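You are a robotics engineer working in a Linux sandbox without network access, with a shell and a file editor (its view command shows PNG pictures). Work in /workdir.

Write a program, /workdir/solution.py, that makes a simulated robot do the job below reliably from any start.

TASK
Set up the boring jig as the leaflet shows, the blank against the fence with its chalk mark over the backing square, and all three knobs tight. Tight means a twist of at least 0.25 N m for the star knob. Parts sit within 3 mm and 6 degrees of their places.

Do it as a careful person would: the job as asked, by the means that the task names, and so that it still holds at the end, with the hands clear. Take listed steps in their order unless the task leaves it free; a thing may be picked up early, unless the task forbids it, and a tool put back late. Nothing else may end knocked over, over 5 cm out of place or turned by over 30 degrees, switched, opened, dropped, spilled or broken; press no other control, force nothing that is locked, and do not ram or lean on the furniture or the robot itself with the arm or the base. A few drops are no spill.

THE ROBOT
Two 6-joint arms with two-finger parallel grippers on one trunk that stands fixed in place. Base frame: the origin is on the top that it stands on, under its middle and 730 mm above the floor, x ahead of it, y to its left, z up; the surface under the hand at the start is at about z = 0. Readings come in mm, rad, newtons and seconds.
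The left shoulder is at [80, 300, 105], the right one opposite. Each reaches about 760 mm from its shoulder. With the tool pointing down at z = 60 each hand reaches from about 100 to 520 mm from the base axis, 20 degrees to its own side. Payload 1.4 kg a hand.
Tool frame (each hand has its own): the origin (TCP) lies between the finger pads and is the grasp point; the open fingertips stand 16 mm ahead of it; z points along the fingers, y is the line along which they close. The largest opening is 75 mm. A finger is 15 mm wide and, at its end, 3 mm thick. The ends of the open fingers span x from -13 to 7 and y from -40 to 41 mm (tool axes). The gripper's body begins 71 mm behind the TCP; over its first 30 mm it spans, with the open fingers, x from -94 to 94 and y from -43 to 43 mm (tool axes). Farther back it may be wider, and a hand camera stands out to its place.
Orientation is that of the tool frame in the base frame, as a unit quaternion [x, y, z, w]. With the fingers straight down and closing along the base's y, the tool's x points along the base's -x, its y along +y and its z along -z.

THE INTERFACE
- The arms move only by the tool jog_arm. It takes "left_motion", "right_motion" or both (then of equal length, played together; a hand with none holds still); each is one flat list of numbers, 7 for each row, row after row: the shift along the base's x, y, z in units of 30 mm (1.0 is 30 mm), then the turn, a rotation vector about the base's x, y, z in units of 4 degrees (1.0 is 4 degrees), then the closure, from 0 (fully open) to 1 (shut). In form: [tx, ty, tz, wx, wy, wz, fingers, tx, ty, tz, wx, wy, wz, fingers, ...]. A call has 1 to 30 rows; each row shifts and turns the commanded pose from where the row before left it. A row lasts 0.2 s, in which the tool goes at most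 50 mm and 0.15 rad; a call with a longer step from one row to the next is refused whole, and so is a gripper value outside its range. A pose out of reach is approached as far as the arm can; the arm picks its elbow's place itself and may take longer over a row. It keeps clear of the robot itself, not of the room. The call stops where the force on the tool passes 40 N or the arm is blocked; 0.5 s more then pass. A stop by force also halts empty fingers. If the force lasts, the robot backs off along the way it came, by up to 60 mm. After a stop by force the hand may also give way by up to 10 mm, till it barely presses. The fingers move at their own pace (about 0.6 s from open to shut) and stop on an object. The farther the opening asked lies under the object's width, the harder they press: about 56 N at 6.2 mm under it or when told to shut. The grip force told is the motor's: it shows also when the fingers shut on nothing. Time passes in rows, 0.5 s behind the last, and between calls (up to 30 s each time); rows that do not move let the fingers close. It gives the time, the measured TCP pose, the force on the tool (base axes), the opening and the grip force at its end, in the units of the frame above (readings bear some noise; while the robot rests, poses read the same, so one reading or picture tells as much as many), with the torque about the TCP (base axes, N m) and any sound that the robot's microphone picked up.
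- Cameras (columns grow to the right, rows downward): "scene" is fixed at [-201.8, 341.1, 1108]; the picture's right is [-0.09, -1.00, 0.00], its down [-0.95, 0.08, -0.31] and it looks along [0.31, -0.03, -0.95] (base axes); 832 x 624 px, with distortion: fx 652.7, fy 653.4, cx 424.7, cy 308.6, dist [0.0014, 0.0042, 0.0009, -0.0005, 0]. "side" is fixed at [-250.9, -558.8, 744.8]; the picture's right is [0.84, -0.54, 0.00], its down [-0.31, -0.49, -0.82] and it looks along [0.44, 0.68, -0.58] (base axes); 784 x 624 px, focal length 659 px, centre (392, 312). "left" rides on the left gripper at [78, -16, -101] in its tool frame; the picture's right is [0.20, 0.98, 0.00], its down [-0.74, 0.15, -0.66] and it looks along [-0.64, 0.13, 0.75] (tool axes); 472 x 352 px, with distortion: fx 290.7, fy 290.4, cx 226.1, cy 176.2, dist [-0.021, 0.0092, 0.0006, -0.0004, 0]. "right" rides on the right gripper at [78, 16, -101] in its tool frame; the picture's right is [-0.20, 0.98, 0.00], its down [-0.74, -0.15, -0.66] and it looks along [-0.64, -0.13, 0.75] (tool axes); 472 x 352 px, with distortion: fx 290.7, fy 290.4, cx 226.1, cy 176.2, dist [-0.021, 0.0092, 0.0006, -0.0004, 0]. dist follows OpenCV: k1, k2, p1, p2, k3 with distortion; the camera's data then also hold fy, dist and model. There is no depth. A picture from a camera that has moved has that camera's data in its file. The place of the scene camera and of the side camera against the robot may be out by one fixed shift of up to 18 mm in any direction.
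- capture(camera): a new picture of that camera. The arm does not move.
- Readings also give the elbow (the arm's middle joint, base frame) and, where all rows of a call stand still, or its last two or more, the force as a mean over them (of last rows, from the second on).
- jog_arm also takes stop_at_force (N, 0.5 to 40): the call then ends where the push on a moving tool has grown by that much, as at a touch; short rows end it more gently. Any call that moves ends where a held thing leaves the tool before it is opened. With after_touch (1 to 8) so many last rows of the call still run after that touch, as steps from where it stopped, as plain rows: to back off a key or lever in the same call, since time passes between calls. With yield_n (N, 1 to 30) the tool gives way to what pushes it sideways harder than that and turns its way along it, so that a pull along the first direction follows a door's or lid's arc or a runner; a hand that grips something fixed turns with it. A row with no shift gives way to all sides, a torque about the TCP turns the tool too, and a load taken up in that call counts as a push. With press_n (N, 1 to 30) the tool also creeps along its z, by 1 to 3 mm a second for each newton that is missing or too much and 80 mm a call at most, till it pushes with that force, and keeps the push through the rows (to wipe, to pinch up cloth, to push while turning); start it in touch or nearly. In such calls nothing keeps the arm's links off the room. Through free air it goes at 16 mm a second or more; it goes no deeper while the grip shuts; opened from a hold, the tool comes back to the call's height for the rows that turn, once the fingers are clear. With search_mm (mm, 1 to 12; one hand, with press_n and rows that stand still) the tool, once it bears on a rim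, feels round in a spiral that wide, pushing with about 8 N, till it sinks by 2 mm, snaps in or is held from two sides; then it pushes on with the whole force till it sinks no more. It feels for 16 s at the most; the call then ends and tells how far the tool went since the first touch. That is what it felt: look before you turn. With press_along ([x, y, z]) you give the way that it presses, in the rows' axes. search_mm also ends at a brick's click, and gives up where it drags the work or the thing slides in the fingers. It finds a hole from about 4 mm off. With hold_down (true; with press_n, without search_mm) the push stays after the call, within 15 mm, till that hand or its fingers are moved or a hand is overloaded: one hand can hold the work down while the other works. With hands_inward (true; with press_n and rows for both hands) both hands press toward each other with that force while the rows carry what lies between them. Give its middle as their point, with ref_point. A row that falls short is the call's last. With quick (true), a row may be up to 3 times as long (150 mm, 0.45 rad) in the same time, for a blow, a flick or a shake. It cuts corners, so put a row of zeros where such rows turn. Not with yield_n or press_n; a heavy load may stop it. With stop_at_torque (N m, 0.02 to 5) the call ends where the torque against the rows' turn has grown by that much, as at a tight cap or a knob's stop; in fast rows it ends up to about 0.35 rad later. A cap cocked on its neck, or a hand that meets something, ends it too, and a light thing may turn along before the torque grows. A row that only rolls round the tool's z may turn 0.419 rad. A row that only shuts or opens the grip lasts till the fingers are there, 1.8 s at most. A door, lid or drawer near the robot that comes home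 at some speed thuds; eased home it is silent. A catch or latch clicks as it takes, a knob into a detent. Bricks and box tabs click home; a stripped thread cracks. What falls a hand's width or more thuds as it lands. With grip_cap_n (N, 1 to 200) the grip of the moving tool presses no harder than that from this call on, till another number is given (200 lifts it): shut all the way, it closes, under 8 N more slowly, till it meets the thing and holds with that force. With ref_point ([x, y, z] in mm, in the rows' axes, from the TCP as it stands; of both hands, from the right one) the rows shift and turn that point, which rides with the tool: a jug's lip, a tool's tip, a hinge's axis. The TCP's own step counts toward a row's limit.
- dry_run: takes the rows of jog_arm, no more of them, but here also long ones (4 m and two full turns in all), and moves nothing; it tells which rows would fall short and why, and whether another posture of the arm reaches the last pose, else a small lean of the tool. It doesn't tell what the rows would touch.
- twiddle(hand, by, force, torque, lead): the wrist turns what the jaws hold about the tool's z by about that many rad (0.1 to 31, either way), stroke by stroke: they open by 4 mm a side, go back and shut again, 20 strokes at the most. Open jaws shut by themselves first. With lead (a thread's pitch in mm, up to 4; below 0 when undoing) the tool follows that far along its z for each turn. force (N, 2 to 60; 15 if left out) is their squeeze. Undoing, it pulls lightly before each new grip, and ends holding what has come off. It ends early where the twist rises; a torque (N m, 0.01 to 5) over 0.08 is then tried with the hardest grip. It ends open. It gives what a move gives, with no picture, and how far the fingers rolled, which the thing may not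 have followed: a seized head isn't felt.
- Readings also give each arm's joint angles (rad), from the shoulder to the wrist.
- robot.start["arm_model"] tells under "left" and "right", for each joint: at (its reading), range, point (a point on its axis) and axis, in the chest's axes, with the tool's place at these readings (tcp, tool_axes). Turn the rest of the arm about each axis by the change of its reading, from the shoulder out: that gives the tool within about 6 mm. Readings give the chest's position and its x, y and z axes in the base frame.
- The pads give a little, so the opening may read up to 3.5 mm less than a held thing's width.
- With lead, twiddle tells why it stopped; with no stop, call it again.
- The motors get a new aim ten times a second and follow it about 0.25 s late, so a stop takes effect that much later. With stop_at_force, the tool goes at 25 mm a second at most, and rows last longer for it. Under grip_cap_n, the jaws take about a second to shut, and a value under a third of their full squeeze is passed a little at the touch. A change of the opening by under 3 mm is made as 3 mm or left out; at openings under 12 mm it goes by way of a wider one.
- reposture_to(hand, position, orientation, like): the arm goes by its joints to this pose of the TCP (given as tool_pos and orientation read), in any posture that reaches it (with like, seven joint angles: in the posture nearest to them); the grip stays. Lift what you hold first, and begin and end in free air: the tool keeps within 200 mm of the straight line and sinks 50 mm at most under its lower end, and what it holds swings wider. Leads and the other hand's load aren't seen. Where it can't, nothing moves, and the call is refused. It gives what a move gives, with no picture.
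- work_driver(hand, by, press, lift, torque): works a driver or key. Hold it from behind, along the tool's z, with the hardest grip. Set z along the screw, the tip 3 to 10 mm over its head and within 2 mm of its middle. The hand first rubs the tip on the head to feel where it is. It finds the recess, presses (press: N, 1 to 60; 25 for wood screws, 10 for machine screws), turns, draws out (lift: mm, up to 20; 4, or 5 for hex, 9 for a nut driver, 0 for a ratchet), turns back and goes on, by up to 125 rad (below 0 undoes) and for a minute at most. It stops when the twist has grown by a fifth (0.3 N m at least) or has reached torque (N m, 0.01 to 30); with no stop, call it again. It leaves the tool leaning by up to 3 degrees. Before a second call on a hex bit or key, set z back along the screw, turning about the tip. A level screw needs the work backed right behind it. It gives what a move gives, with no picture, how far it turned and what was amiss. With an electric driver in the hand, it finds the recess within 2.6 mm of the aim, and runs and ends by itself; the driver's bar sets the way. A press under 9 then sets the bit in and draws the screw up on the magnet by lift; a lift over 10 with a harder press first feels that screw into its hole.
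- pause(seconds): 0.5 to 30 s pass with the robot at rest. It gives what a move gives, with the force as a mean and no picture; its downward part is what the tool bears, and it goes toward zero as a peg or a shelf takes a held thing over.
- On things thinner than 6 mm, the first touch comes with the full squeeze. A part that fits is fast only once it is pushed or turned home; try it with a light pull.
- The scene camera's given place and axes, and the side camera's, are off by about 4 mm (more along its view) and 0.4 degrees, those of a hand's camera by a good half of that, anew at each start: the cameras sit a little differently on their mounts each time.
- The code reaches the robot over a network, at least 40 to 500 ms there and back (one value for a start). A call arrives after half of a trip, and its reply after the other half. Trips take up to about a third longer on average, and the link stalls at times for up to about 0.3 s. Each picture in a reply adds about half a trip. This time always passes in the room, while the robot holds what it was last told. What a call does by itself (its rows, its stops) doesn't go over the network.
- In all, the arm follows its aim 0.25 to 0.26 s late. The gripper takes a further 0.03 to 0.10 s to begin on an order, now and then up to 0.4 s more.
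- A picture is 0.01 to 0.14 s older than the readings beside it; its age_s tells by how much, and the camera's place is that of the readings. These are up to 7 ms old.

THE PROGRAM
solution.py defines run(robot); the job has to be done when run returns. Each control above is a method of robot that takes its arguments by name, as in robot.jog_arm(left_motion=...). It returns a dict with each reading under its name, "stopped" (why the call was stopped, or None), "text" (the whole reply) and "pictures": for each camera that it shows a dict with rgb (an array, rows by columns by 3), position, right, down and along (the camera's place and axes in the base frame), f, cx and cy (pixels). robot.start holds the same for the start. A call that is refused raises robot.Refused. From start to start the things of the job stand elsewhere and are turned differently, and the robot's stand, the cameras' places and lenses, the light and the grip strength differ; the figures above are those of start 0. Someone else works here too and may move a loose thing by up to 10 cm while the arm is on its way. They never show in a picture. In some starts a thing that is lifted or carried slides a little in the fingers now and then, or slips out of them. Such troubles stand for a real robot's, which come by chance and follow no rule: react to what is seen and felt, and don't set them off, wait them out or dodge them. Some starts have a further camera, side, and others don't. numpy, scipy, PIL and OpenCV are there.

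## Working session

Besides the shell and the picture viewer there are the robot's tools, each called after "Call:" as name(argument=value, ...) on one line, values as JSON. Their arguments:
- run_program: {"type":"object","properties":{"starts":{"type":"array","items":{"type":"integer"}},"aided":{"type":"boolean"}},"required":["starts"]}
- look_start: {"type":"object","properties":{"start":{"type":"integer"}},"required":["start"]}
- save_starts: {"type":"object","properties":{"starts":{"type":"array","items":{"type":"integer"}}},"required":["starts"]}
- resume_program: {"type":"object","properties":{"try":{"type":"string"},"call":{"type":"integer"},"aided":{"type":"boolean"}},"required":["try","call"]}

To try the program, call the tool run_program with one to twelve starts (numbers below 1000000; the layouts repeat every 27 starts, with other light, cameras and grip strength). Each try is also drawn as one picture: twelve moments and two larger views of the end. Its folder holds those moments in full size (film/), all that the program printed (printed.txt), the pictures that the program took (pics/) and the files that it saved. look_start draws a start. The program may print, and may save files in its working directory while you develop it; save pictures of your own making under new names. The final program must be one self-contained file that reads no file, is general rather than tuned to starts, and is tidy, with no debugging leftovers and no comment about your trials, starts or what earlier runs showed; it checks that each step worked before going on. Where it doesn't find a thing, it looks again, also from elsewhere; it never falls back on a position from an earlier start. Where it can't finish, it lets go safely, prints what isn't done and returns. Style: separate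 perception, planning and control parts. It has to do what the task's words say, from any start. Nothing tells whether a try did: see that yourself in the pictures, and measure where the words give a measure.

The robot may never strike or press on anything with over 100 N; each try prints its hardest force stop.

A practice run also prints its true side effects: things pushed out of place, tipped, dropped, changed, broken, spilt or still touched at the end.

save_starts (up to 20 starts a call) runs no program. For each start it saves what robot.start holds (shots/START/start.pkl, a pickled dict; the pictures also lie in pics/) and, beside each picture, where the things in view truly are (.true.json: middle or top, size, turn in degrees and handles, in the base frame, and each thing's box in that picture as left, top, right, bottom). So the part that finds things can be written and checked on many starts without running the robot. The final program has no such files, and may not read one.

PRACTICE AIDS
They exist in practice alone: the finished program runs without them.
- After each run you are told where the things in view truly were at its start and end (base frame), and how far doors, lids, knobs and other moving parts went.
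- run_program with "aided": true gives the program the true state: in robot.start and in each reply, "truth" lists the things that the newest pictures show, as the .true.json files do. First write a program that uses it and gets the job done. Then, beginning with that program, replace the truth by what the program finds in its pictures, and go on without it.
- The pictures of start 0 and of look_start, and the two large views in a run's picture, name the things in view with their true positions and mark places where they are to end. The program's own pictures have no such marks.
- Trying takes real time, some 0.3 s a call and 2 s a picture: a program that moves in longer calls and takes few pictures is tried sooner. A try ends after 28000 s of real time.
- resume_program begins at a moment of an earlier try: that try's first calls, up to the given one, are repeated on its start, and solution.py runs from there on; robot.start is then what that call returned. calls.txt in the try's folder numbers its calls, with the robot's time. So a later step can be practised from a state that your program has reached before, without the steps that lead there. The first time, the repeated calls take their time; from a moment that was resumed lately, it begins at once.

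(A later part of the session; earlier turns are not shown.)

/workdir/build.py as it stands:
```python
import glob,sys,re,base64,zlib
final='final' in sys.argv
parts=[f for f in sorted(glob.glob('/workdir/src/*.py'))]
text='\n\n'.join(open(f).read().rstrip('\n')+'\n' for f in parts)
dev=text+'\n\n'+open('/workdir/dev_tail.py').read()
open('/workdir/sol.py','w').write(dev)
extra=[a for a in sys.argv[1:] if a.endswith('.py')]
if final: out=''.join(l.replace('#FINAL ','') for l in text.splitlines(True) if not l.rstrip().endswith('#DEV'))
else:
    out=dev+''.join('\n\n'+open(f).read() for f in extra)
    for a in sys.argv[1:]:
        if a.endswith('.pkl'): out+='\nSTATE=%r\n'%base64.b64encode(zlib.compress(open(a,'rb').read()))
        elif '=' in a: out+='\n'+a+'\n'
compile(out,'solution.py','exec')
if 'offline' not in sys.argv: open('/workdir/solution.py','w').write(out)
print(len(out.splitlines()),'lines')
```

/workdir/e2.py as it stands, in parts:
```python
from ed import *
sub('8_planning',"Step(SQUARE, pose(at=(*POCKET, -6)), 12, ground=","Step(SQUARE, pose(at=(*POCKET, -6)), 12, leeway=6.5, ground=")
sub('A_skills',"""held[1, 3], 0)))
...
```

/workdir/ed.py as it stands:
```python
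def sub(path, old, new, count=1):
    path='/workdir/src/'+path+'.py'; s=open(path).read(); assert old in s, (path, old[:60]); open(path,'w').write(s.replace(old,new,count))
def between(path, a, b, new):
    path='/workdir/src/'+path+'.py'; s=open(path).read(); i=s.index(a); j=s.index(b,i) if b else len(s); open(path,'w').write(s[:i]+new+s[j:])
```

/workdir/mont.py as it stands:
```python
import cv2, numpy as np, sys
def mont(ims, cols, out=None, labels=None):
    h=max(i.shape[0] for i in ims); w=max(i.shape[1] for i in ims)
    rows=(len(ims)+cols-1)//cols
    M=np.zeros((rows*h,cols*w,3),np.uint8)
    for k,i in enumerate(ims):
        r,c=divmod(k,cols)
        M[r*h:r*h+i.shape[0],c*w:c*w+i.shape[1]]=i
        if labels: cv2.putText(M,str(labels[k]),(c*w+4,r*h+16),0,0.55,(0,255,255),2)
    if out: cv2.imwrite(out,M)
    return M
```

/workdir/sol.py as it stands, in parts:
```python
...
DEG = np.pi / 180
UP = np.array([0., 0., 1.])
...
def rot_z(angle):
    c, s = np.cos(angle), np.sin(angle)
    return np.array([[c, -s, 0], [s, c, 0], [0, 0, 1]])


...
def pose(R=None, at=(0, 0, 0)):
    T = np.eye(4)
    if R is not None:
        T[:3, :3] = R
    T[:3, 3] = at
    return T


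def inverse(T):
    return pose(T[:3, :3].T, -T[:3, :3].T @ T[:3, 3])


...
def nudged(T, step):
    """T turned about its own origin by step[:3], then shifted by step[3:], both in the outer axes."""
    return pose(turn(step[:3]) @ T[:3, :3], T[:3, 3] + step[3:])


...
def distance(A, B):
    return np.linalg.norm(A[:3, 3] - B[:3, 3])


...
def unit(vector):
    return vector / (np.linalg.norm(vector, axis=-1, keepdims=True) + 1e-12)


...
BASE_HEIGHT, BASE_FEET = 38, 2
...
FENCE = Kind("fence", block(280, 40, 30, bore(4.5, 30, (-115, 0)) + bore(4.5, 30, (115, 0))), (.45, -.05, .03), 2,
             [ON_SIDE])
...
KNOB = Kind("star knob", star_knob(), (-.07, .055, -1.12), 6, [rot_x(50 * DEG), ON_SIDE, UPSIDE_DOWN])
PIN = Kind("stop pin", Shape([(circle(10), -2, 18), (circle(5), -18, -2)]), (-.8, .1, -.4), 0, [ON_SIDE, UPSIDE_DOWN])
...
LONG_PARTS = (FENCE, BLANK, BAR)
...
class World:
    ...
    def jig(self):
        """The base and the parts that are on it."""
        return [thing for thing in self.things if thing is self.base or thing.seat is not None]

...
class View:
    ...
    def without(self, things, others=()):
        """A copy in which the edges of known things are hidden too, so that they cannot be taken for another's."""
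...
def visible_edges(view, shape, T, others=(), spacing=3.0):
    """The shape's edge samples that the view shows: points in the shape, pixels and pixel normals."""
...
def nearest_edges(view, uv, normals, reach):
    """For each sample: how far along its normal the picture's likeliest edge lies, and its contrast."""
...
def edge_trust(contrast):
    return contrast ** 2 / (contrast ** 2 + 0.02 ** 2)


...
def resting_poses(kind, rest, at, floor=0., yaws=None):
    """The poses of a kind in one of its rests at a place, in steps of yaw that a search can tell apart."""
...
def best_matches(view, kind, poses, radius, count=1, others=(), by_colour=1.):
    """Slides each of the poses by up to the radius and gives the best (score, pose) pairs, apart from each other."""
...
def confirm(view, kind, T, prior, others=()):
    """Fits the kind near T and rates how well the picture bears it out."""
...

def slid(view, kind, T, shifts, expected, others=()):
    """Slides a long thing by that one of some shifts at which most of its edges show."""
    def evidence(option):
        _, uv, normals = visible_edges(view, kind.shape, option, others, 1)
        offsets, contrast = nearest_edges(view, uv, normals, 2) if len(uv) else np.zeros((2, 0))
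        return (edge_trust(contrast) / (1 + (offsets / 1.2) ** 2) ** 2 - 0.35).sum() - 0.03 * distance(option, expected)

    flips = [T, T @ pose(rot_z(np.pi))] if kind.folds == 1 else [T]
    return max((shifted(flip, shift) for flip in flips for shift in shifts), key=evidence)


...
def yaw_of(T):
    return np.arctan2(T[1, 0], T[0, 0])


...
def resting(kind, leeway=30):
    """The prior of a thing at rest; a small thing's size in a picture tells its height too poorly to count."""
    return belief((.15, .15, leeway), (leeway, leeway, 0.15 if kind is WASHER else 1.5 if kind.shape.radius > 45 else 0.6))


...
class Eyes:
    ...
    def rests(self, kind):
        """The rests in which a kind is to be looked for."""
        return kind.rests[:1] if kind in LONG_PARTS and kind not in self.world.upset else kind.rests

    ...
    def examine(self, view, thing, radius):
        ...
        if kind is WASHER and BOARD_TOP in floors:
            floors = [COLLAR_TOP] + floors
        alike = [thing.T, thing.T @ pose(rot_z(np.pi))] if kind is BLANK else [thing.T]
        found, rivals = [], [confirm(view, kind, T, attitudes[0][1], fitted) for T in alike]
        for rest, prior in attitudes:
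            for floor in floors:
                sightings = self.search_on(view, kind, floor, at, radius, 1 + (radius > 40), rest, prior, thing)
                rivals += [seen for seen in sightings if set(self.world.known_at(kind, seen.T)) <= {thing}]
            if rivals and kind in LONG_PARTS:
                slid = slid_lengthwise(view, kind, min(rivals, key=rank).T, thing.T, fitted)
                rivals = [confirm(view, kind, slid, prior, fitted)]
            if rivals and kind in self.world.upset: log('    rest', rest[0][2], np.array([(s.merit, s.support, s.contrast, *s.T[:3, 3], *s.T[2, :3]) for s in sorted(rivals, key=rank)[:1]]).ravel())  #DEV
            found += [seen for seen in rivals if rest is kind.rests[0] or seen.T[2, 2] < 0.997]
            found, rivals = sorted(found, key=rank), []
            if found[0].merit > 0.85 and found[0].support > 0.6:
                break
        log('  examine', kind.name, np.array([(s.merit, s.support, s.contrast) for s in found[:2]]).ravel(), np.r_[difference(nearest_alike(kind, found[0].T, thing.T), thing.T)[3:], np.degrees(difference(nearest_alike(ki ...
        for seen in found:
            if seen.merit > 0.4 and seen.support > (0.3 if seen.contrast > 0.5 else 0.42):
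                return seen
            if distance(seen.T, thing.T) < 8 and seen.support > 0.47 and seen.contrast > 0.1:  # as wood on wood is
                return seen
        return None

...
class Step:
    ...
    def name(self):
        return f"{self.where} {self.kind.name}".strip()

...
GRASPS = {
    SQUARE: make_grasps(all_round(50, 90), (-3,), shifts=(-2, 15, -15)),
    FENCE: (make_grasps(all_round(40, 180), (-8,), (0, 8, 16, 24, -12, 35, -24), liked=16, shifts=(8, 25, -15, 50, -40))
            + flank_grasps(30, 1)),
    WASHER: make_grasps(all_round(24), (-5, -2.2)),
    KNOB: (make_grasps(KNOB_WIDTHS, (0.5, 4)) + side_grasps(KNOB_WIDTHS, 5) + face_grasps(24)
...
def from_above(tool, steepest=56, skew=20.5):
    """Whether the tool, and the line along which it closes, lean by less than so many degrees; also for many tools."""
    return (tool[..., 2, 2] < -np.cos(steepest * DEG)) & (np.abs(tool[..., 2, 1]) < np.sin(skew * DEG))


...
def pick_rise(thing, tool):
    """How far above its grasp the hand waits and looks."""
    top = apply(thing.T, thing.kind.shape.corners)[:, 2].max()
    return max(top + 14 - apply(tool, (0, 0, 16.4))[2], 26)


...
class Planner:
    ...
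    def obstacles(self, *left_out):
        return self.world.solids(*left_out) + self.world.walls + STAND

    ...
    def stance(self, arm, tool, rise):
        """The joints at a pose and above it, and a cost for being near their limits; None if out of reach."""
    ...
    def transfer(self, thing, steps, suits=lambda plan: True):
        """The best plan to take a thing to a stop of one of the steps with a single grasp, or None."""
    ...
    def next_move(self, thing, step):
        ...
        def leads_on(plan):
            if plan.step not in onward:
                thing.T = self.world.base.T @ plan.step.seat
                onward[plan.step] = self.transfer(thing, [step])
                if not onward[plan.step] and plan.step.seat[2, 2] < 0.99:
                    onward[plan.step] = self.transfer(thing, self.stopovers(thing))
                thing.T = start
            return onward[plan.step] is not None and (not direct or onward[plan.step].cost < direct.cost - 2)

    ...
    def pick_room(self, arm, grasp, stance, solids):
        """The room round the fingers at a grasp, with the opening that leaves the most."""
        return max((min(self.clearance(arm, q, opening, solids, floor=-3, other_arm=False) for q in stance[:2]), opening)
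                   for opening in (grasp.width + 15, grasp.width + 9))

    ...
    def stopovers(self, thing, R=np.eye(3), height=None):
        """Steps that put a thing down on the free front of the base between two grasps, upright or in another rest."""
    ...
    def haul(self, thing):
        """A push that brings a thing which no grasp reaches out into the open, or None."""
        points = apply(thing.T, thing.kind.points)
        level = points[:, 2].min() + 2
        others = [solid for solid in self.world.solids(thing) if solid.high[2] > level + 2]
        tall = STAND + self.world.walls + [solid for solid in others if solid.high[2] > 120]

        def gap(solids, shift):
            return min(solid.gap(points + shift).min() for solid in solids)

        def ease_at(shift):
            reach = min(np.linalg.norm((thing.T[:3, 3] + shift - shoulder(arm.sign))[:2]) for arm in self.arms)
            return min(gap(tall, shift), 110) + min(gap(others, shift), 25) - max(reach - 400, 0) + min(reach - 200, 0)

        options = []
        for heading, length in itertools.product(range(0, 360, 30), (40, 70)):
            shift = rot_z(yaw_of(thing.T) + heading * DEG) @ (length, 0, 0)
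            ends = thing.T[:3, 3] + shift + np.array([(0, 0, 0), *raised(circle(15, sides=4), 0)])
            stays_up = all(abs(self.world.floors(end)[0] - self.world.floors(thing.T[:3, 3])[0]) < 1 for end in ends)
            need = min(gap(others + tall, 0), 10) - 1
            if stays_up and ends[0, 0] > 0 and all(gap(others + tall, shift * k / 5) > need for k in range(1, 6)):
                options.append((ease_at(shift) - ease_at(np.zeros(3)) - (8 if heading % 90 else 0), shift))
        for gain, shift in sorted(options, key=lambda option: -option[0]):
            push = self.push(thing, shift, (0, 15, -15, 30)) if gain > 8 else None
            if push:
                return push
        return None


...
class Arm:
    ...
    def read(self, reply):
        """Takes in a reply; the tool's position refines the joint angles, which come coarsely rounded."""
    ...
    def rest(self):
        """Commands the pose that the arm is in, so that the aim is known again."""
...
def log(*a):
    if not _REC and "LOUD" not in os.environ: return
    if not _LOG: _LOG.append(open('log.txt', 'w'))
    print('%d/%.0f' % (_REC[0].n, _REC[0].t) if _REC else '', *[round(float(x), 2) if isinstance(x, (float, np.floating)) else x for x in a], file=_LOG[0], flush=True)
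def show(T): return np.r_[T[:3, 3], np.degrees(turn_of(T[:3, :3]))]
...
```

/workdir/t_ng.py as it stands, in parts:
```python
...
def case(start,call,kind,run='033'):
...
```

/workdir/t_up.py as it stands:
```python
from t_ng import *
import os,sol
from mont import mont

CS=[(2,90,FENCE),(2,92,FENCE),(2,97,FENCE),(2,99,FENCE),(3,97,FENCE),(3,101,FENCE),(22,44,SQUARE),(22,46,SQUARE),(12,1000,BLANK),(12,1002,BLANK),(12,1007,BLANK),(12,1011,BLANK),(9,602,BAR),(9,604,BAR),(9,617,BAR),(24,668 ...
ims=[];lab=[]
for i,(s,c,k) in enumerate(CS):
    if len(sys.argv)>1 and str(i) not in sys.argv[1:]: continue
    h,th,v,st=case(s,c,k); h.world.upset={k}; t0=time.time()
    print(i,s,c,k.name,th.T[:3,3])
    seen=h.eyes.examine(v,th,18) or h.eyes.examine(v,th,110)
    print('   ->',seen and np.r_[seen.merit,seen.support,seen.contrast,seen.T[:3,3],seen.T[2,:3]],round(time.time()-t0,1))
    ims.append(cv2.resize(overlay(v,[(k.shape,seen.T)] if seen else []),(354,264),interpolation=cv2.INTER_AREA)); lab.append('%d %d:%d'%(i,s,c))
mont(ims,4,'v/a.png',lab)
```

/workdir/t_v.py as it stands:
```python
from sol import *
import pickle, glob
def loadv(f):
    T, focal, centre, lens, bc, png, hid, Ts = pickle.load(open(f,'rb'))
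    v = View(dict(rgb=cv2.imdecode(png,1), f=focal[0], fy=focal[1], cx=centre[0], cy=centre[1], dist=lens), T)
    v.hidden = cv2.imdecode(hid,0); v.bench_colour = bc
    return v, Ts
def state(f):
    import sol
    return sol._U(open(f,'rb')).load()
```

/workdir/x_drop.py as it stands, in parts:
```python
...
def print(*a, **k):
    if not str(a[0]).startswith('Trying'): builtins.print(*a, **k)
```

View /workdir/v/a.png

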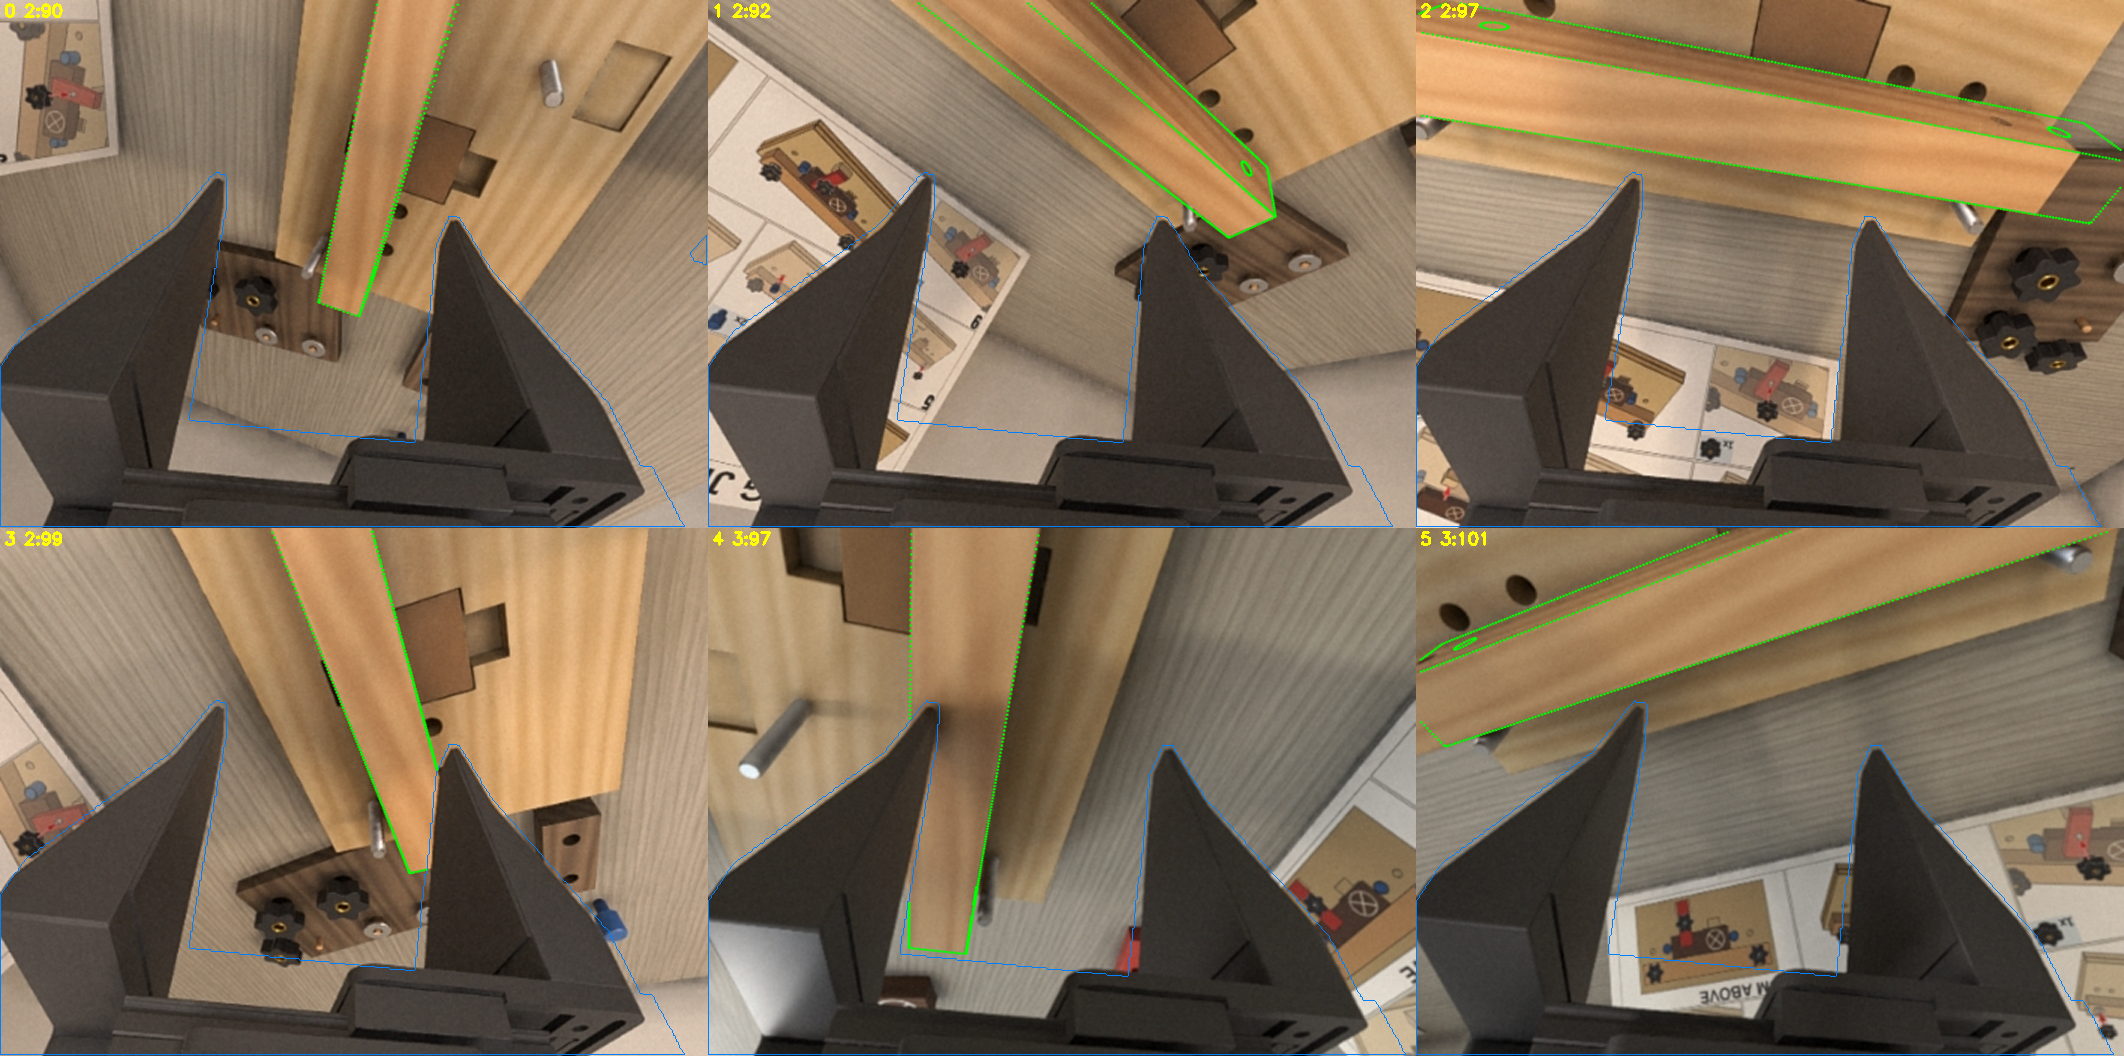

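```bash
cd /workdir && cat > t_fs.py <<'E'
from t_ng import *
import sol
CS=[(2,90),(2,92),(2,97),(2,99),(3,97),(3,101)]
old=sol.search_cell
for i,(s,c) in enumerate(CS):
    k=FENCE
    h,th,v,st=case(s,c,k); h.world.upset={k}; w=h.world
    print(i,s,c)
    view=v.without(w.jig()); rest=k.rests[1]; res=[]
    for cell in (4.8,2.5,1.6):
        for bc in (0.15,0):
            t0=time.time()
            sol.search_cell=lambda k:cell
            poses=resting_poses(k,rest,th.T[:3,3],BASE_HEIGHT,(yaw_of(th.T)-.4,yaw_of(th.T)+.4))
            sc,T=best_matches(view,k,poses,60,1,(),bc)[0]
            sol.search_cell=old
            se=confirm(view,k,T,resting(k)); res.append(se)
            print('   ',cell,bc,round(sc,2),np.r_[se.merit,se.support,se.contrast,se.T[:3,3],np.degrees(yaw_of(se.T))].round(2),round(time.time()-t0,1))
E
python3 t_fs.py 2>&1 | cut -c1-120
```

```text
0 2 90
    4.8 0.15 0.44 [  0.1    0.14   0.28 351.12 396.45  58.18  84.69] 0.1
    4.8 0 0.42 [  0.1    0.14   0.28 351.12 396.45  58.18  84.69] 0.1
    2.5 0.15 0.44 [  0.53   0.46   0.44 304.22 408.49  57.62  91.59] 0.1
    2.5 0 0.41 [  0.53   0.46   0.44 304.22 408.49  57.62  91.59] 0.1
    1.6 0.15 0.4 [  0.52   0.46   0.44 304.21 408.47  57.63  91.59] 0.3
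    1.6 0 0.37 [  0.52   0.46   0.44 304.21 408.47  57.63  91.59] 0.3
1 2 92
    4.8 0.15 0.37 [  0.17   0.14   0.47 318.57 392.04  58.13 101.33] 0.1
    4.8 0 0.32 [  0.17   0.14   0.47 318.57 392.04  58.13 101.33] 0.1
    2.5 0.15 0.37 [  0.17   0.16   0.4  304.77 391.53  58.23  95.42] 0.1
    2.5 0 0.34 [  0.17   0.16   0.4  304.77 391.53  58.23  95.42] 0.1
    1.6 0.15 0.36 [  0.54   0.49   0.42 304.64 412.69  57.07  91.59] 0.3
    1.6 0 0.33 [  0.54   0.49   0.42 304.64 412.69  57.07  91.59] 0.3
2 2 97
    4.8 0.15 0.51 [  0.18   0.19   0.37 304.47 345.49  58.61  92.83] 0.1
    4.8 0 0.48 [  0.18   0.19   0.37 304.47 345.49  58.61  92.83] 0.1
    2.5 0.15 0.53 [  0.57   0.59   0.37 305.79 380.11  57.09  91.6 ] 0.2
    2.5 0 0.5 [  0.57   0.59   0.37 305.79 380.11  57.09  91.6 ] 0.2
    1.6 0.15 0.53 [  0.58   0.59   0.38 305.85 377.42  57.13  91.6 ] 0.3
    1.6 0 0.5 [  0.54   0.59   0.35 305.43 391.96  57.16  91.59] 0.4
3 2 99
    4.8 0.15 0.45 [  0.14   0.14   0.38 337.48 430.89  57.2   93.62] 0.1
    4.8 0 0.43 [  0.1    0.14   0.29 351.08 390.41  57.69  87.15] 0.1
    2.5 0.15 0.43 [  0.13   0.14   0.35 352.53 414.09  57.9   82.96] 0.1
    2.5 0 0.41 [  0.13   0.14   0.35 352.88 414.55  57.82  82.86] 0.1
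    1.6 0.15 0.4 [  0.17   0.16   0.4  338.37 406.48  57.45  93.1 ] 0.3
    1.6 0 0.37 [  0.15   0.16   0.37 341.71 379.77  57.67  92.79] 0.3
4 3 97
    4.8 0.15 0.39 [  0.12   0.15   0.32 348.12 394.42  58.85  86.37] 0.1
    4.8 0 0.38 [  0.12   0.15   0.32 348.12 394.42  58.85  86.37] 0.1
    2.5 0.15 0.4 [  0.29   0.38   0.29 339.78 429.23  57.9   90.27] 0.1
    2.5 0 0.39 [  0.29   0.38   0.29 339.78 429.23  57.9   90.27] 0.1
    1.6 0.15 0.43 [  0.29   0.38   0.29 339.76 430.97  57.94  90.27] 0.3
    1.6 0 0.42 [  0.29   0.38   0.29 339.76 430.97  57.94  90.27] 0.3
5 3 101
    4.8 0.15 0.47 [  0.29   0.31   0.36 339.35 426.74  58.29  90.15] 0.1
    4.8 0 0.42 [  0.29   0.31   0.36 339.35 426.74  58.29  90.15] 0.1
    2.5 0.15 0.43 [  0.14   0.14   0.39 339.05 430.31  57.04  90.84] 0.1
    2.5 0 0.39 [  0.29   0.3    0.37 339.47 430.71  57.99  90.16] 0.1
    1.6 0.15 0.38 [  0.28   0.3    0.37 339.51 430.34  57.88  90.17] 0.3
    1.6 0 0.35 [  0.13   0.32   0.15 355.66 435.78  56.09  90.13] 0.3
```

```bash
cd /workdir && python3 - <<'E'
from ed import *
between('5_search','''def slid(view''',None,'''def best_edged(view, kind, poses, expected, others=()):
    """That one of some poses at which most of the kind's edges show."""
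    def evidence(T):
        _, uv, normals = visible_edges(view, kind.shape, T, others, 1)
        offsets, contrast = nearest_edges(view, uv, normals, 2) if len(uv) else np.zeros((2, 0))
        return (edge_trust(contrast) / (1 + (offsets / 1.2) ** 2) ** 2 - 0.35).sum() - 0.03 * distance(T, expected)

    return max(poses, key=evidence)


def lengthwise(kind, T):
    """Poses of a long thing slid along itself, among which its long sides alone do not decide."""
    flips = [T, T @ pose(rot_z(np.pi))] if kind.folds == 1 else [T]
    reach = 0.9 * kind.shape.radius
    return [flip @ pose(at=(shift, 0, 0)) for flip in flips for shift in np.arange(-reach, reach, 1.5)]


def crosswise(T):
    """Poses of a long thing slid across itself and turned a little, among which its colour may not decide."""
    across = unit(np.cross(UP, T[:3, 0]))
    return [nudged(T, np.r_[UP * yaw * DEG, across * shift]) for yaw in np.arange(-14, 15, 1.4) for shift in range(-50, 51, 2)]
''')
between('7_eyes','''            if rivals and kind in LONG_PARTS:''','''            if rivals and kind in self.world.upset: log(''','''            if rivals and kind in LONG_PARTS:
                best = min(rivals, key=rank)
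                if kind is FENCE and kind in self.world.upset and best.support < 0.5:  # its wood is much like the base's
                    T = best_edged(view.without(self.world.jig()), kind, crosswise(best.T), thing.T, fitted)
                    best = min(best, confirm(view, kind, T, prior, fitted), key=rank)
                T = best_edged(view, kind, lengthwise(kind, best.T), thing.T, fitted)
                rivals = [confirm(view, kind, T, prior, fitted)]
''')
E
python3 build.py offline; timeout 550 python3 t_up.py 0 1 2 3 4 5 2>&1 | grep -v 'examine' | cut -c1-150
```

```text
2946 lines
0 2 90 fence [323.21 347.7  103.14]
   -> [  0.73   0.59   0.48 305.91 346.44  57.9   -0.     1.    -0.  ] 5.9
1 2 92 fence [323.21 347.7  103.14]
   -> [  0.8    0.66   0.47 306.45 347.34  56.97   0.     1.    -0.  ] 6.4
2 2 97 fence [317.93 362.64  53.03]
   -> [  0.79   0.72   0.42 306.76 346.89  57.02  -0.     1.    -0.  ] 4.9
3 2 99 fence [317.93 362.64  53.03]
   -> [  0.93   0.76   0.47 303.28 445.06  58.09   0.     1.    -0.  ] 3.9
4 3 97 fence [344.27 452.92  47.29]
   -> [  0.54   0.55   0.38 340.07 465.57  60.28  -0.     1.    -0.01] 5.6
5 3 101 fence [344.27 452.92  47.29]
   -> [  0.63   0.59   0.41 309.81 440.21  57.13   0.     1.     0.  ] 6.2
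```

View /workdir/v/a.png

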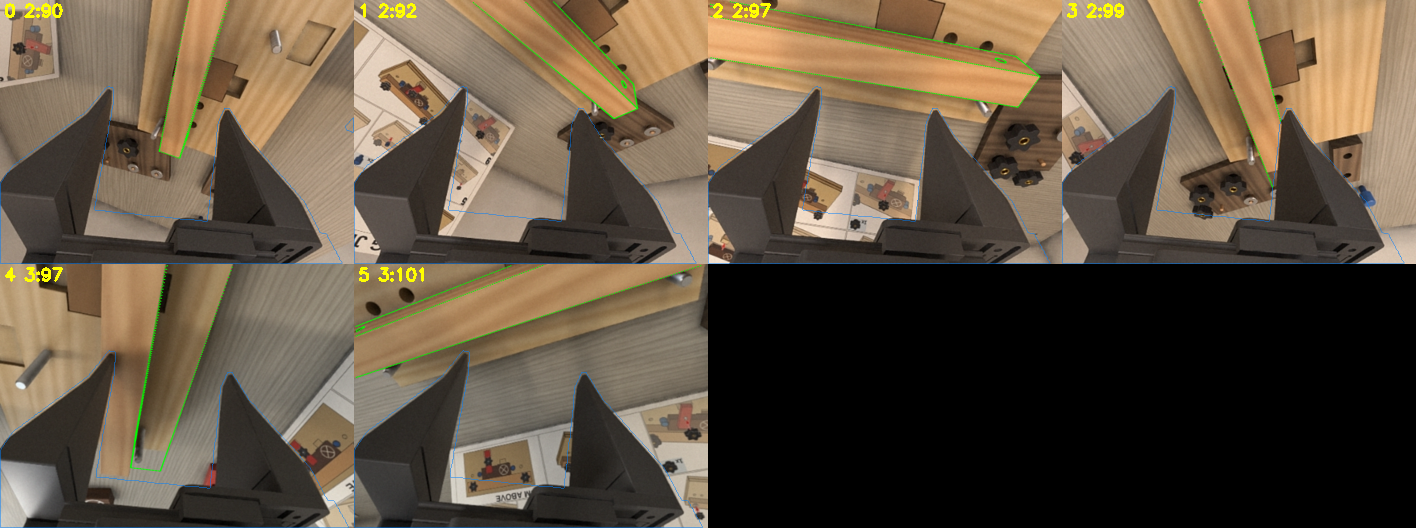

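```bash
cd /workdir && cat > t_dbg.py <<'E'
from t_ng import *
for s,c,k in [(15,795,KNOB),(4,995,KNOB),(4,606,PIN)]:
    h,th,v,st=case(s,c,k); pl=h.planner
    B=inverse(h.world.base.T)
    print(s,c,[ (t.kind.name[-5:],(B@t.T)[:3,3].round().astype(int).tolist()) for t in h.world.things if t.seat is None], (B@th.T)[:3,2])
    print('  stopovers',[len(pl.stopovers(th,R,hh)) for R,hh in k.rests])
    near=pl.obstacles(); ok=[]
    for arm in h.arms:
      for g in GRASPS[k]:
        tool=th.T@g.T
        if from_above(tool):
            pick=pl.stance(arm,tool,pick_rise(th,tool))
            if pick: ok.append((round(pl.pick_room(arm,g,pick,near)[0],1),arm.side,g.pitch,g.width))
    print('  ',len(ok),sorted(ok,reverse=True)[:12])
E
python3 t_dbg.py 2>&1 | sed 's/np.float64//g' | cut -c1-600
```

```text
15 795 [('base', [0, 0, 0]), ('aflet', [-19, 329, 100]), ('board', [-257, 84, -33]), ('older', [-236, -70, -29]), (' knob', [-60, 127, -27])] [-0.01  0.01 -1.  ]
  stopovers [4, 24, 24, 24]
   133 [((4.6), 'left', 180, 20), ((4.6), 'left', 180, 20), ((4.6), 'left', 180, 20), ((4.6), 'left', 180, 20), ((4.6), 'left', 180, 20), ((4.6), 'left', 180, 20), ((4.6), 'left', 180, 20), ((4.6), 'left', 180, 20), ((4.6), 'left', 180, 20), ((4.6), 'left', 180, 20), ((4.6), 'left', 180, 20), ((4.0), 'left', 180, 20)]
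4 995 [('base', [0, 0, 0]), ('aflet', [13, 322, 100]), ('board', [-261, 65, -33]), ('older', [-237, -72, -29]), ('p pin', [4, -106, -28]), ('asher', [-323, 81, -14]), (' knob', [44, 121, -25])] [ 0.76 -0.03  0.65]
  stopovers [4, 24, 24, 24]
   19 [((-1.6), 'left', 300, 42), ((-1.6), 'left', 60, 42), ((-1.7), 'left', 75, 42), ((-1.8), 'left', -43, 42), ((-2.5), 'right', -24, 42), ((-2.8), 'right', -24, 42), ((-4.7), 'right', -12, 42), ((-6.1), 'right', -12, 42), ((-6.7), 'left', 35, 42), ((-7.2), 'left', 35, 42), ((-7.9), 'left', 45, 42), ((-9.0), 'left', 90, 42)]
4 606 [('base', [0, 0, 0]), ('aflet', [13, 323, 100]), ('board', [-262, 65, -32]), ('blank', [283, -2, -28]), ('older', [-238, -71, -28]), ('p bar', [186, 137, -34]), ('block', [373, 74, -26]), (' knob', [114, 53, 42]), ('p pin', [4, -105, -28])] [-0.92  0.39  0.  ]
  stopovers [2, 24, 24]
   61 [((-6.3), 'right', 135, 20), ((-6.6), 'right', 120, 20), ((-6.6), 'right', 105, 20), ((-7.2), 'right', 135, 20), ((-7.3), 'left', 240, 20), ((-7.4), 'left', 240, 20), ((-7.5), 'left', 270, 20), ((-7.6), 'left', 255, 20), ((-7.9), 'left', 285, 20), ((-8.5), 'left', 255, 20), ((-8.7), 'left', 90, 20), ((-9.1), 'right', 120, 20)]
```

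```bash
cd /workdir && python3 - <<'E'
from ed import *
sub('8_planning','''                onward[plan.step] = self.transfer(thing, [step])
                if not onward[plan.step] and plan.step.seat[2, 2] < 0.99:
                    onward[plan.step] = self.transfer(thing, self.stopovers(thing))
''','''                choices = [[step]] + [self.stopovers(thing, *rest) for rest in thing.kind.rests
                                      if rest[0][2, 2] > thing.T[2, 2] + 0.2]
                onward[plan.step] = next(filter(None, (self.transfer(thing, steps) for steps in choices)), None)
''')
sub('8_planning','''if gain > 8 else None''','''if gain > -30 else None''')
E
python3 build.py offline; timeout 560 python3 t_ng.py 0 4 6 7 2>&1 | sed 's/np.float64//g' | cut -c1-170
```

```text
2946 lines
15 795 star knob clamp star knob [403.85 260.09  10.86] [ 0.01  0.01 -1.  ] base [277.32 199.43] [True, True]
   ('left', 180, 20, (3.2), False, (-1.0), (-1.0), array([230.,  96.,  50.])) 3.9
   ('right', 135, 20, (5.2), False, (0.0), (0.0), array([230.,  96.,  57.])) 3.8
   ('left', -43, 42, (4.1), False, (1.0), (1.0), array([229., 284.,  50.])) 2.0
   ('left', 0, 38, (0.2), True, (1.0), (1.0), array([243., 164.,  91.])) 0.2
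4 995 star knob clamp star knob [400.77 104.13  13.59] [-0.02 -0.76  0.65] base [279.46 146.84] [True, True]
   push left [ 2.3  69.96  0.  ] 3.3
   push left [ 2.3  69.96  0.  ] 4.7
   ('left', -24, 42, (5.1), False, (1.0), (1.0), array([231., 232.,  50.])) 6.0
   ('left', 0, 42, (0.0), True, (1.0), (1.0), array([245., 112.,  92.])) 0.2
4 606 stop pin right stop pin [173.55 141.78   9.88] [0.38 0.92 0.  ] base [278.49 146.33] [True, True]
   None 6.3
14 595 stop pin right stop pin [ 10.07 -71.86   9.66] [-0.98 -0.2  -0.  ] base [225.46  -0.79] [True, True]
   push right [68.65 13.69  0.  ] 5.8
   ('right', 270, 20, (5.0), False, (0.0), (0.0), array([ 177., -104.,   48.])) 16.0
   ('right', 45, 20, (5.7), True, (1.0), (1.0), array([235., -82.,  40.])) 0.6
```

```bash
cd /workdir && cat t_plan.py; cat build.py; head -5 pl_a.txt
```

```text
from t_scene import *
from sol import *
import sol,time,os
class R: pass
Arm.may_reach=lambda s,a,q,o: Planner([s],None).clearance(s,q,o,GUARDED+MAST,floor=-100,other_arm=False)>0
def truth_world(s):
    fn='v/world_%d.pkl'%s
    d=pickle.load(open('shots/%d/start.pkl'%s,'rb')); r=R(); r.start=d
    arms=[Arm(r,x) for x in SIDES]; w=World(); eyes=Eyes(r,arms,w)
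    for a in arms: a.model.mount=inverse(a.read_pose)@camera_pose(d['pictures'][a.side])
    if os.path.exists(fn):
        L=sol._U(open(fn,'rb')).load(); w.set_base(L[0].T); w.things+=L[1:]; return arms,w
    v=eyes.fixed_view('scene',d['pictures']['scene']); B=eyes.base_in(v)
    T=pose(rot_z(-np.pi/2),(228 if B[0,3]<253 else 278,B[1,3] if B[1,3]>420 else round(B[1,3]/50)*50,38)); w.set_base(T); eyes.register('scene',v,B); eyes.find_leaflet([v]); eyes.scan(v,[BOARD])
    seen=[]
    for ss in (s,s+27):
      for cam in ('scene','side','left','right'):
        try: tr=json.load(open('shots/%d/pics/000_%s.true.json'%(ss,cam)))['things']
        except Exception: continue
        for t in tr:
            k=N.get(t['name'])
            if k is None or any(np.linalg.norm(np.subtract(t['centre'],c))<8 for c in seen): continue
            seen.append(t['centre']); yaw=t['yaw']*DEG+(np.pi/2 if k is BAR else 0)
            w.things.append(Thing(k,pose(rot_z(yaw)@rot_x(t['tilt']*DEG),t['centre'])))
    for th in w.things:
        if th.kind in (KNOB,PIN) and th.T[2,2]<.9:
            best=[]
            for ss,cam in ((s,'scene'),(s,'side'),(s+27,'scene'),(s+27,'side')):
                try: d2=pickle.load(open('shots/%d/start.pkl'%ss,'rb')); v=eyes.fixed_view(cam,d2['pictures'][cam])
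                except Exception: continue
                v.hidden[:]=0; B=eyes.base_in(v,w.base.T)
                if B is not None: v.T=w.base.T@inverse(B)@v.T
                k=int(np.argmin([abs(R[2,2]-th.T[2,2]) for R,_ in th.kind.rests]))
                best+=detect(v,th.kind,th.T[:3,3],10,1,(),0.,k)
            b=max(best,key=lambda x:x.merit); print('  tilted',s,th.kind.name,np.round([x.merit for x in best],2),b.T[:3,2],b.T[:3,3]); th.T=pose(b.T[:3,:3],th.T[:3,3])
    sol._P(open(fn,'wb')).dump(w.things)
    return arms,w
if __name__=='__main__':
  for s in map(int,sys.argv[1:]):
    arms,w=truth_world(s); pl=Planner(arms,w); out=[]; t0=time.time()
    min(arms,key=lambda arm: np.linalg.norm(shoulder(arm.sign)-w.base.T[:3,3]-(0,60,0))).model.calibrated=True
    for st in leaflet_steps():
        done=False; txt=''
        for th in sorted(w.loose(st.kind),key=lambda t:-t.T[2,2]):
            for k in range(6):
                th.T=tidied(th.kind,th.T)
                p=pl.next_move(th,st)
                if p is None:
                    h=pl.haul(th)
                    if h: txt+='haul%s%s '%(h.arm.side[0],h.shift[:2].astype(int)); th.T=shifted(th.T,h.shift); h.arm.model.calibrated=True; continue
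                    txt+='NONE%s '%th.T[:3,3].astype(int); break
                p.arm.model.calibrated=True
                txt+='%s%+d/%.0f '%(p.arm.side[0],p.grasp.pitch,p.cost)+('' if p.step.seat[2,2]>.99 else '>%d '%np.degrees(np.arccos(p.step.seat[2,2]))); th.T=w.base.T@p.step.seat
                if p.step is st: done=True; break
            if done: break
        if not done:
            th=(w.loose(st.kind) or [Thing(st.kind,None)])[0]
            if th not in w.things: w.things.append(th)
        th.seat=st.seat
        if st.kind is BLANK:
            th.seat=shifted(st.seat,(0,-12,0)); w.set_base(w.base.T); c=pl.push(th,w.base.T[:3,1]*12,asides=(0,10,20)); txt+='push '+(c.arm.side[0] if c else 'NONE'); th.seat=st.seat
        w.set_base(w.base.T)
        if st.kind is KNOB:
            c=pl.wrench(th); txt+='T'+('%s%+d:%d'%(c[0].side[0],c[1].pitch,np.degrees(c[2][1]-c[2][0])+.5) if c else 'NONE')
        out.append(st.kind.name.split()[-1][:3]+':'+txt.strip())
    print(s,w.base.T[:2,3].astype(int),'|'.join(out),round(time.time()-t0),flush=True)
import glob,sys,re,base64,zlib
final='final' in sys.argv
parts=[f for f in sorted(glob.glob('/workdir/src/*.py'))]
text='\n\n'.join(open(f).read().rstrip('\n')+'\n' for f in parts)
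dev=text+'\n\n'+open('/workdir/dev_tail.py').read()
open('/workdir/sol.py','w').write(dev)
extra=[a for a in sys.argv[1:] if a.endswith('.py')]
if final: out=''.join(l.replace('#FINAL ','') for l in text.splitlines(True) if not l.rstrip().endswith('#DEV'))
else:
    out=dev+''.join('\n\n'+open(f).read() for f in extra)
    for a in sys.argv[1:]:
        if a.endswith('.pkl'): out+='\nSTATE=%r\n'%base64.b64encode(zlib.compress(open(a,'rb').read()))
        elif '=' in a: out+='\n'+a+'\n'
compile(out,'solution.py','exec')
if 'offline' not in sys.argv: open('/workdir/solution.py','w').write(out)
print(len(out.splitlines()),'lines')
0 [228 300] squ:l+0/1|fen:l+16/0|was:l+0/2|was:l+0/2|kno:l+0/1 Tl+0:240|kno:l+0/0 Tl+0:240|pin:l+0/0|pin:l+90/3 >90 l+45/6|blo:l+0/0 l-24/5|bla:l+0/3 push l|bar:l+0/4|kno:l+0/0 Tl+0:120 7
5 [228   0] squ:r+0/5|fen:l+16/0|was:l+0/2|was:l-12/3|kno:l+0/0 Tl+0:240|kno:l+0/0 r+0/0 Tr+0:240|pin:l+0/0|pin:r+0/1|blo:r+0/0|bla:r+0/1 push r|bar:r+0/0|kno:l+0/0 Tr+0:240 8
11 [228 300] squ:l+0/1|fen:l+16/0|was:l+0/2|was:l+0/2|kno:l+0/1 Tl+0:240|kno:l+0/0 Tl+0:240|pin:l+0/0|pin:l+0/1|blo:l+0/0 l-24/3|bla:l+0/2 push l|bar:haull[ 64 -26] l+0/1|kno:l+0/0 Tl+0:120 7
13 [278 -50] squ:haull[60 36] l+0/1|fen:l+24/1|was:l+0/2|was:l-24/4|kno:l+0/1 Tl+0:240|kno:l+0/0 r+0/3 Tr+0:230|pin:l+0/0|pin:r-12/1|blo:r+0/0|bla:r+0/0 l+12/3 push r|bar:r+0/0|kno:l+12/1 Tr+0:240 15
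```

```bash
cd /workdir && mkdir -p old && cp t_plan.py t_scene.py dev_tail.py old/ && python3 - <<'E'
import glob
text='\n\n'.join(open(f).read().rstrip('\n')+'\n' for f in sorted(glob.glob('/workdir/src_034/*.py')))
open('/workdir/old/sol.py','w').write(text+'\n\n'+open('/workdir/dev_tail.py').read())
E
ls v/world_*.pkl | wc -l; head -8 t_scene.py
L=$(seq 0 26); (PYTHONPATH=/workdir/old:/workdir timeout 570 python3 old/t_plan.py $L > pl_old.txt 2>&1 &); timeout 570 python3 t_plan.py $L > pl_new.txt 2>&1; sleep 5; wc -l pl_old.txt pl_new.txt; diff <(sed 's/ [0-9]*$//' pl_old.txt) <(sed 's/ [0-9]*$//' pl_new.txt)
```

```text
27
from sol import *
import pickle,json,sys,time
from mont import mont
N={'backing square':SQUARE,'beech fence':FENCE,'washer':WASHER,'stop pin':PIN,'opener blank':BLANK,'heel block':HEEL,'clamp bar':BAR,'star knob':KNOB,'stop holder':HOLDER}
def load(s,cam):
    d=pickle.load(open('shots/%d/start.pkl'%s,'rb'))
    if cam not in d['pictures']: return None,None
    p=d['pictures'][cam]; v=View(p,camera_pose(p))
   8 pl_old.txt
  27 pl_new.txt
  35 total
1,8c1,27
< Traceback (most recent call last):
<   File "/workdir/old/t_plan.py", line 1, in <module>
<     from t_scene import *
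<   File "/workdir/old/t_scene.py", line 1, in <module>
<     from sol import *
<   File "/workdir/old/sol.py", line 11, in <module>
<     import cv2
< ModuleNotFoundError: No module named 'cv2'
---
> 0 [228 300] squ:l+0/1|fen:l+16/0|was:l+0/2|was:l+0/2|kno:l+0/1 Tl+0:240|kno:l+0/0 Tl+0:240|pin:l+0/0|pin:l+90/3 >90 l+45/6|blo:l+0/0 l-12/2|bla:l+0/3 push l|bar:l+0/2|kno:l+0/0 Tl+0:250
> 1 [278 -50] squ:r+0/4|fen:r+16/0|was:l+0/2|was:l-24/4|kno:l+0/1 Tl+0:240|kno:l+0/0 r+0/0 Tr+0:230|pin:r+0/0|pin:r+0/0|blo:r-12/1|bla:r+0/1 push r|bar:r+0/0|kno:l+12/1 Tr+0:240
> 2 [278 350] squ:l+0/2 l+0/3|fen:l+16/0|was:l+0/2|was:l+0/2|kno:l+0/1 Tl+0:240|kno:l+0/0 Tl+0:240|pin:l+0/1|pin:l+0/1|blo:l+0/1|bla:l+0/2 push l|bar:l+0/0|kno:l+0/1 Tl+0:250
> 3 [278 459] squ:l+0/1|fen:l+16/0|was:l+24/4|was:l+0/2|kno:l+35/3 l+12/1 Tl+0:230|kno:l+24/2 l+0/0 Tl+0:240|pin:l+0/0|pin:l+0/0|blo:l+0/0|bla:l+0/1 push l|bar:l+0/0|kno:l+0/1 Tl+0:240
> 4 [278 150] squ:l+0/1|fen:l+16/1|was:l+0/2|was:l+0/2|kno:l+0/1 Tl+0:240|kno:l+12/1 Tl+0:230|pin:l+0/0|pin:l+0/0|blo:r+0/4|bla:l+12/3 push l|bar:l+12/1|kno:l+0/0 Tl+0:230
> 5 [228   0] squ:r+0/5|fen:l+16/0|was:l+0/2|was:l-12/3|kno:l+0/0 Tl+0:240|kno:l+0/0 r+0/0 Tr+0:240|pin:l+0/0|pin:r+0/1|blo:r+0/0|bla:r+0/1 push r|bar:r+0/0|kno:l+0/0 Tr+0:240
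> 6 [278 150] squ:l+35/4|fen:l+16/0|was:l+0/2|was:l+0/2|kno:l+0/1 Tl+0:240|kno:l+12/1 Tl+0:230|pin:l+0/0|pin:l-12/1|blo:l+0/1|bla:l+24/3 push l|bar:l+12/2|kno:l+285/6 l+0/0 Tl+0:230
> 7 [278 446] squ:l-24/2 l+0/3|fen:l+16/0|was:l-12/3|was:l+0/2|kno:l+35/3 l+12/1 Tl+0:230|kno:l+24/2 l+0/0 Tl+0:240|pin:l+0/0|pin:l-24/2|blo:l-12/1|bla:l+0/1 push l|bar:l+0/0|kno:l+0/1 Tl+0:240
> 8 [278 -50] squ:l+35/4|fen:l+35/3|was:l+0/2|was:l-24/4|kno:l+0/1 Tl+0:240|kno:l+0/0 r+0/3 Tr+0:230|pin:l+0/0|pin:r+0/0|blo:r+0/0|bla:r+0/1 push r|bar:r+0/0|kno:l+12/1 Tr+0:240
> 9 [278 -50] squ:r+0/4|fen:r+16/0|was:l+0/2|was:l-24/4|kno:l+0/1 Tl+0:240|kno:l+0/0 r+0/0 Tr+0:230|pin:l+0/0|pin:l-12/1|blo:l-12/2|bla:r+0/0 l+12/3 push r|bar:r+0/0|kno:l+12/2 Tr+0:240
> 10 [278 -50] squ:r+0/4|fen:r+16/0|was:l+0/2|was:l-24/4|kno:l+0/1 Tl+0:240|kno:r+12/1 Tr+0:230|pin:r+0/0|pin:l-12/1|blo:r+0/0|bla:r+0/0 l+12/3 push r|bar:r+0/0|kno:l-43/4 r+0/0 Tr+0:240
> 11 [228 300] squ:l+0/1|fen:l+16/0|was:l+0/2|was:l+0/2|kno:l+0/1 Tl+0:240|kno:l+0/0 Tl+0:240|pin:l+0/0|pin:l+0/1|blo:l+0/0 l-12/2|bla:l+0/2 push l|bar:haull[ 64 -26] l+0/0|kno:l+0/0 Tl+0:250
> 12 [278 250] squ:l+0/1|fen:l+16/0|was:l+0/2|was:l+0/2|kno:l+0/1 Tl+0:240|kno:l+0/0 Tl+0:240|pin:l+0/1|pin:l+0/0|blo:l+0/1|bla:l+0/2 push l|bar:l+12/1|kno:l+0/0 Tl+0:250
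> 13 [278 -50] squ:haull[60 36] l+0/1|fen:l+24/1|was:l+0/2|was:l-24/4|kno:l+0/1 Tl+0:240|kno:l+0/0 r+0/3 Tr+0:230|pin:l+0/0|pin:r-12/1|blo:r+0/0|bla:r+0/0 l+12/3 push r|bar:r+0/0|kno:l+12/1 Tr+0:240
> 14 [228   0] squ:l+0/1|fen:l+16/0|was:l+0/2|was:l-12/3|kno:l+0/0 Tl+0:240|kno:l+0/0 r+0/3 Tr+0:240|pin:r+0/0|pin:l-12/1|blo:r+0/1|bla:r+0/0 l+0/3 push r|bar:r+0/0|kno:l+0/1 Tr+0:240
> 15 [278 200] squ:l+0/1|fen:l+16/0|was:l+0/2|was:l+0/2|kno:l+0/1 Tl+0:240|kno:l+0/0 Tl+0:240|pin:l+0/1|pin:l+0/0|blo:l+0/0|bla:l+24/3 push l|bar:l+0/6|kno:l+12/1 Tl+0:240
> 16 [278  50] squ:l+0/1|fen:l+16/0|was:l+0/2|was:l-12/3|kno:l+0/1 Tl+0:230|kno:l+0/0 r+12/4 Tr+0:240|pin:l+0/0|pin:r+0/0|blo:r-12/1|bla:r+0/2 push r|bar:r+0/0|kno:l+0/1 Tr+0:240
> 17 [278  50] squ:r+0/6 l+0/3|fen:r+16/0|was:l+0/2|was:l-12/3|kno:l+0/1 Tl+0:230|kno:l+0/0 r+0/0 Tr+0:240|pin:l+0/0|pin:l+0/0|blo:l+0/0|bla:r+0/2 push r|bar:r+0/0|kno:l+12/1 Tr+0:240
> 18 [278 150] squ:l+0/1|fen:l+16/0|was:l+0/2|was:l+0/2|kno:l+0/1 Tl+0:240|kno:l+12/1 Tl+0:230|pin:l+0/0|pin:l+0/1|blo:l+0/1|bla:l-24/2 l+0/3 push l|bar:l+12/1|kno:l+45/3 l+0/0 Tl+0:230
> 19 [278 200] squ:l+0/1|fen:l+16/0|was:l+0/2|was:l+0/2|kno:l+0/1 Tl+0:240|kno:l+0/0 Tl+0:240|pin:l-12/1|pin:l-24/2|blo:l+0/0|bla:l+24/3 push l|bar:l+24/2|kno:l+0/0 Tl+0:240
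> 20 [228  50] squ:l+12/2|fen:l+16/0|was:l+0/2|was:l+0/2|kno:l+0/0 Tl+0:240|kno:l+12/1 Tl+12:180|pin:l+0/0|pin:l+0/0|blo:l+0/1|bla:haull[21 66] r+12/4 l+0/2 push r|bar:r+0/0|kno:l+0/0 Tl+0:230
> 21 [278 150] squ:l+0/1|fen:l+16/1|was:l+0/2|was:l+0/2|kno:l+0/1 Tl+0:240|kno:l+12/1 Tl+0:230|pin:l+0/1|pin:l+0/0|blo:r+0/4|bla:r+24/3 push l|bar:l+12/1|kno:l+45/6 l+0/0 Tl+0:230
> 22 [278 150] squ:l-12/3|fen:l+16/0|was:l+0/2|was:l+0/2|kno:l+0/1 Tl+0:240|kno:l+12/1 Tl+0:230|pin:l+0/1|pin:l+0/0|blo:l+0/1|bla:r+24/6 push l|bar:r-12/2|kno:l+0/0 Tl+0:230
> 23 [278 250] squ:l+0/1|fen:l+16/0|was:l+0/2|was:l+0/2|kno:l+0/1 Tl+0:240|kno:l+0/0 Tl+0:240|pin:l+0/1|pin:l+0/0|blo:l+12/1|bla:l+0/3 push l|bar:haull[ 66 -20] l+0/0|kno:l+90/4 >50 l+35/3 l+0/0 Tl+0:250
> 24 [278 350] squ:l+12/2|fen:l+16/0|was:l+0/2|was:l+0/2|kno:l+0/1 Tl+0:240|kno:l+0/0 Tl+0:240|pin:l+0/0|pin:l+0/1|blo:l+0/1|bla:l+0/2 push l|bar:l+12/2 l+0/2|kno:l+35/2 l+0/0 Tl+0:250
> 25 [278 200] squ:l+24/3|fen:l+16/0|was:l+0/2|was:l+0/2|kno:l+0/1 Tl+0:240|kno:l+0/0 Tl+0:240|pin:l+0/1|pin:l-12/1|blo:l+12/1|bla:l+0/3 push l|bar:l+0/2|kno:l+0/0 Tl+0:240
> 26 [228 300] squ:l+24/3|fen:l+16/0|was:l+0/2|was:l+0/2|kno:l+0/1 Tl+0:240|kno:l+0/0 Tl+0:240|pin:l+12/2|pin:l+90/3 >90 l+45/6|blo:l-12/2|bla:l+0/2 push l|bar:l+0/0|kno:l+0/0 Tl+0:250
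```

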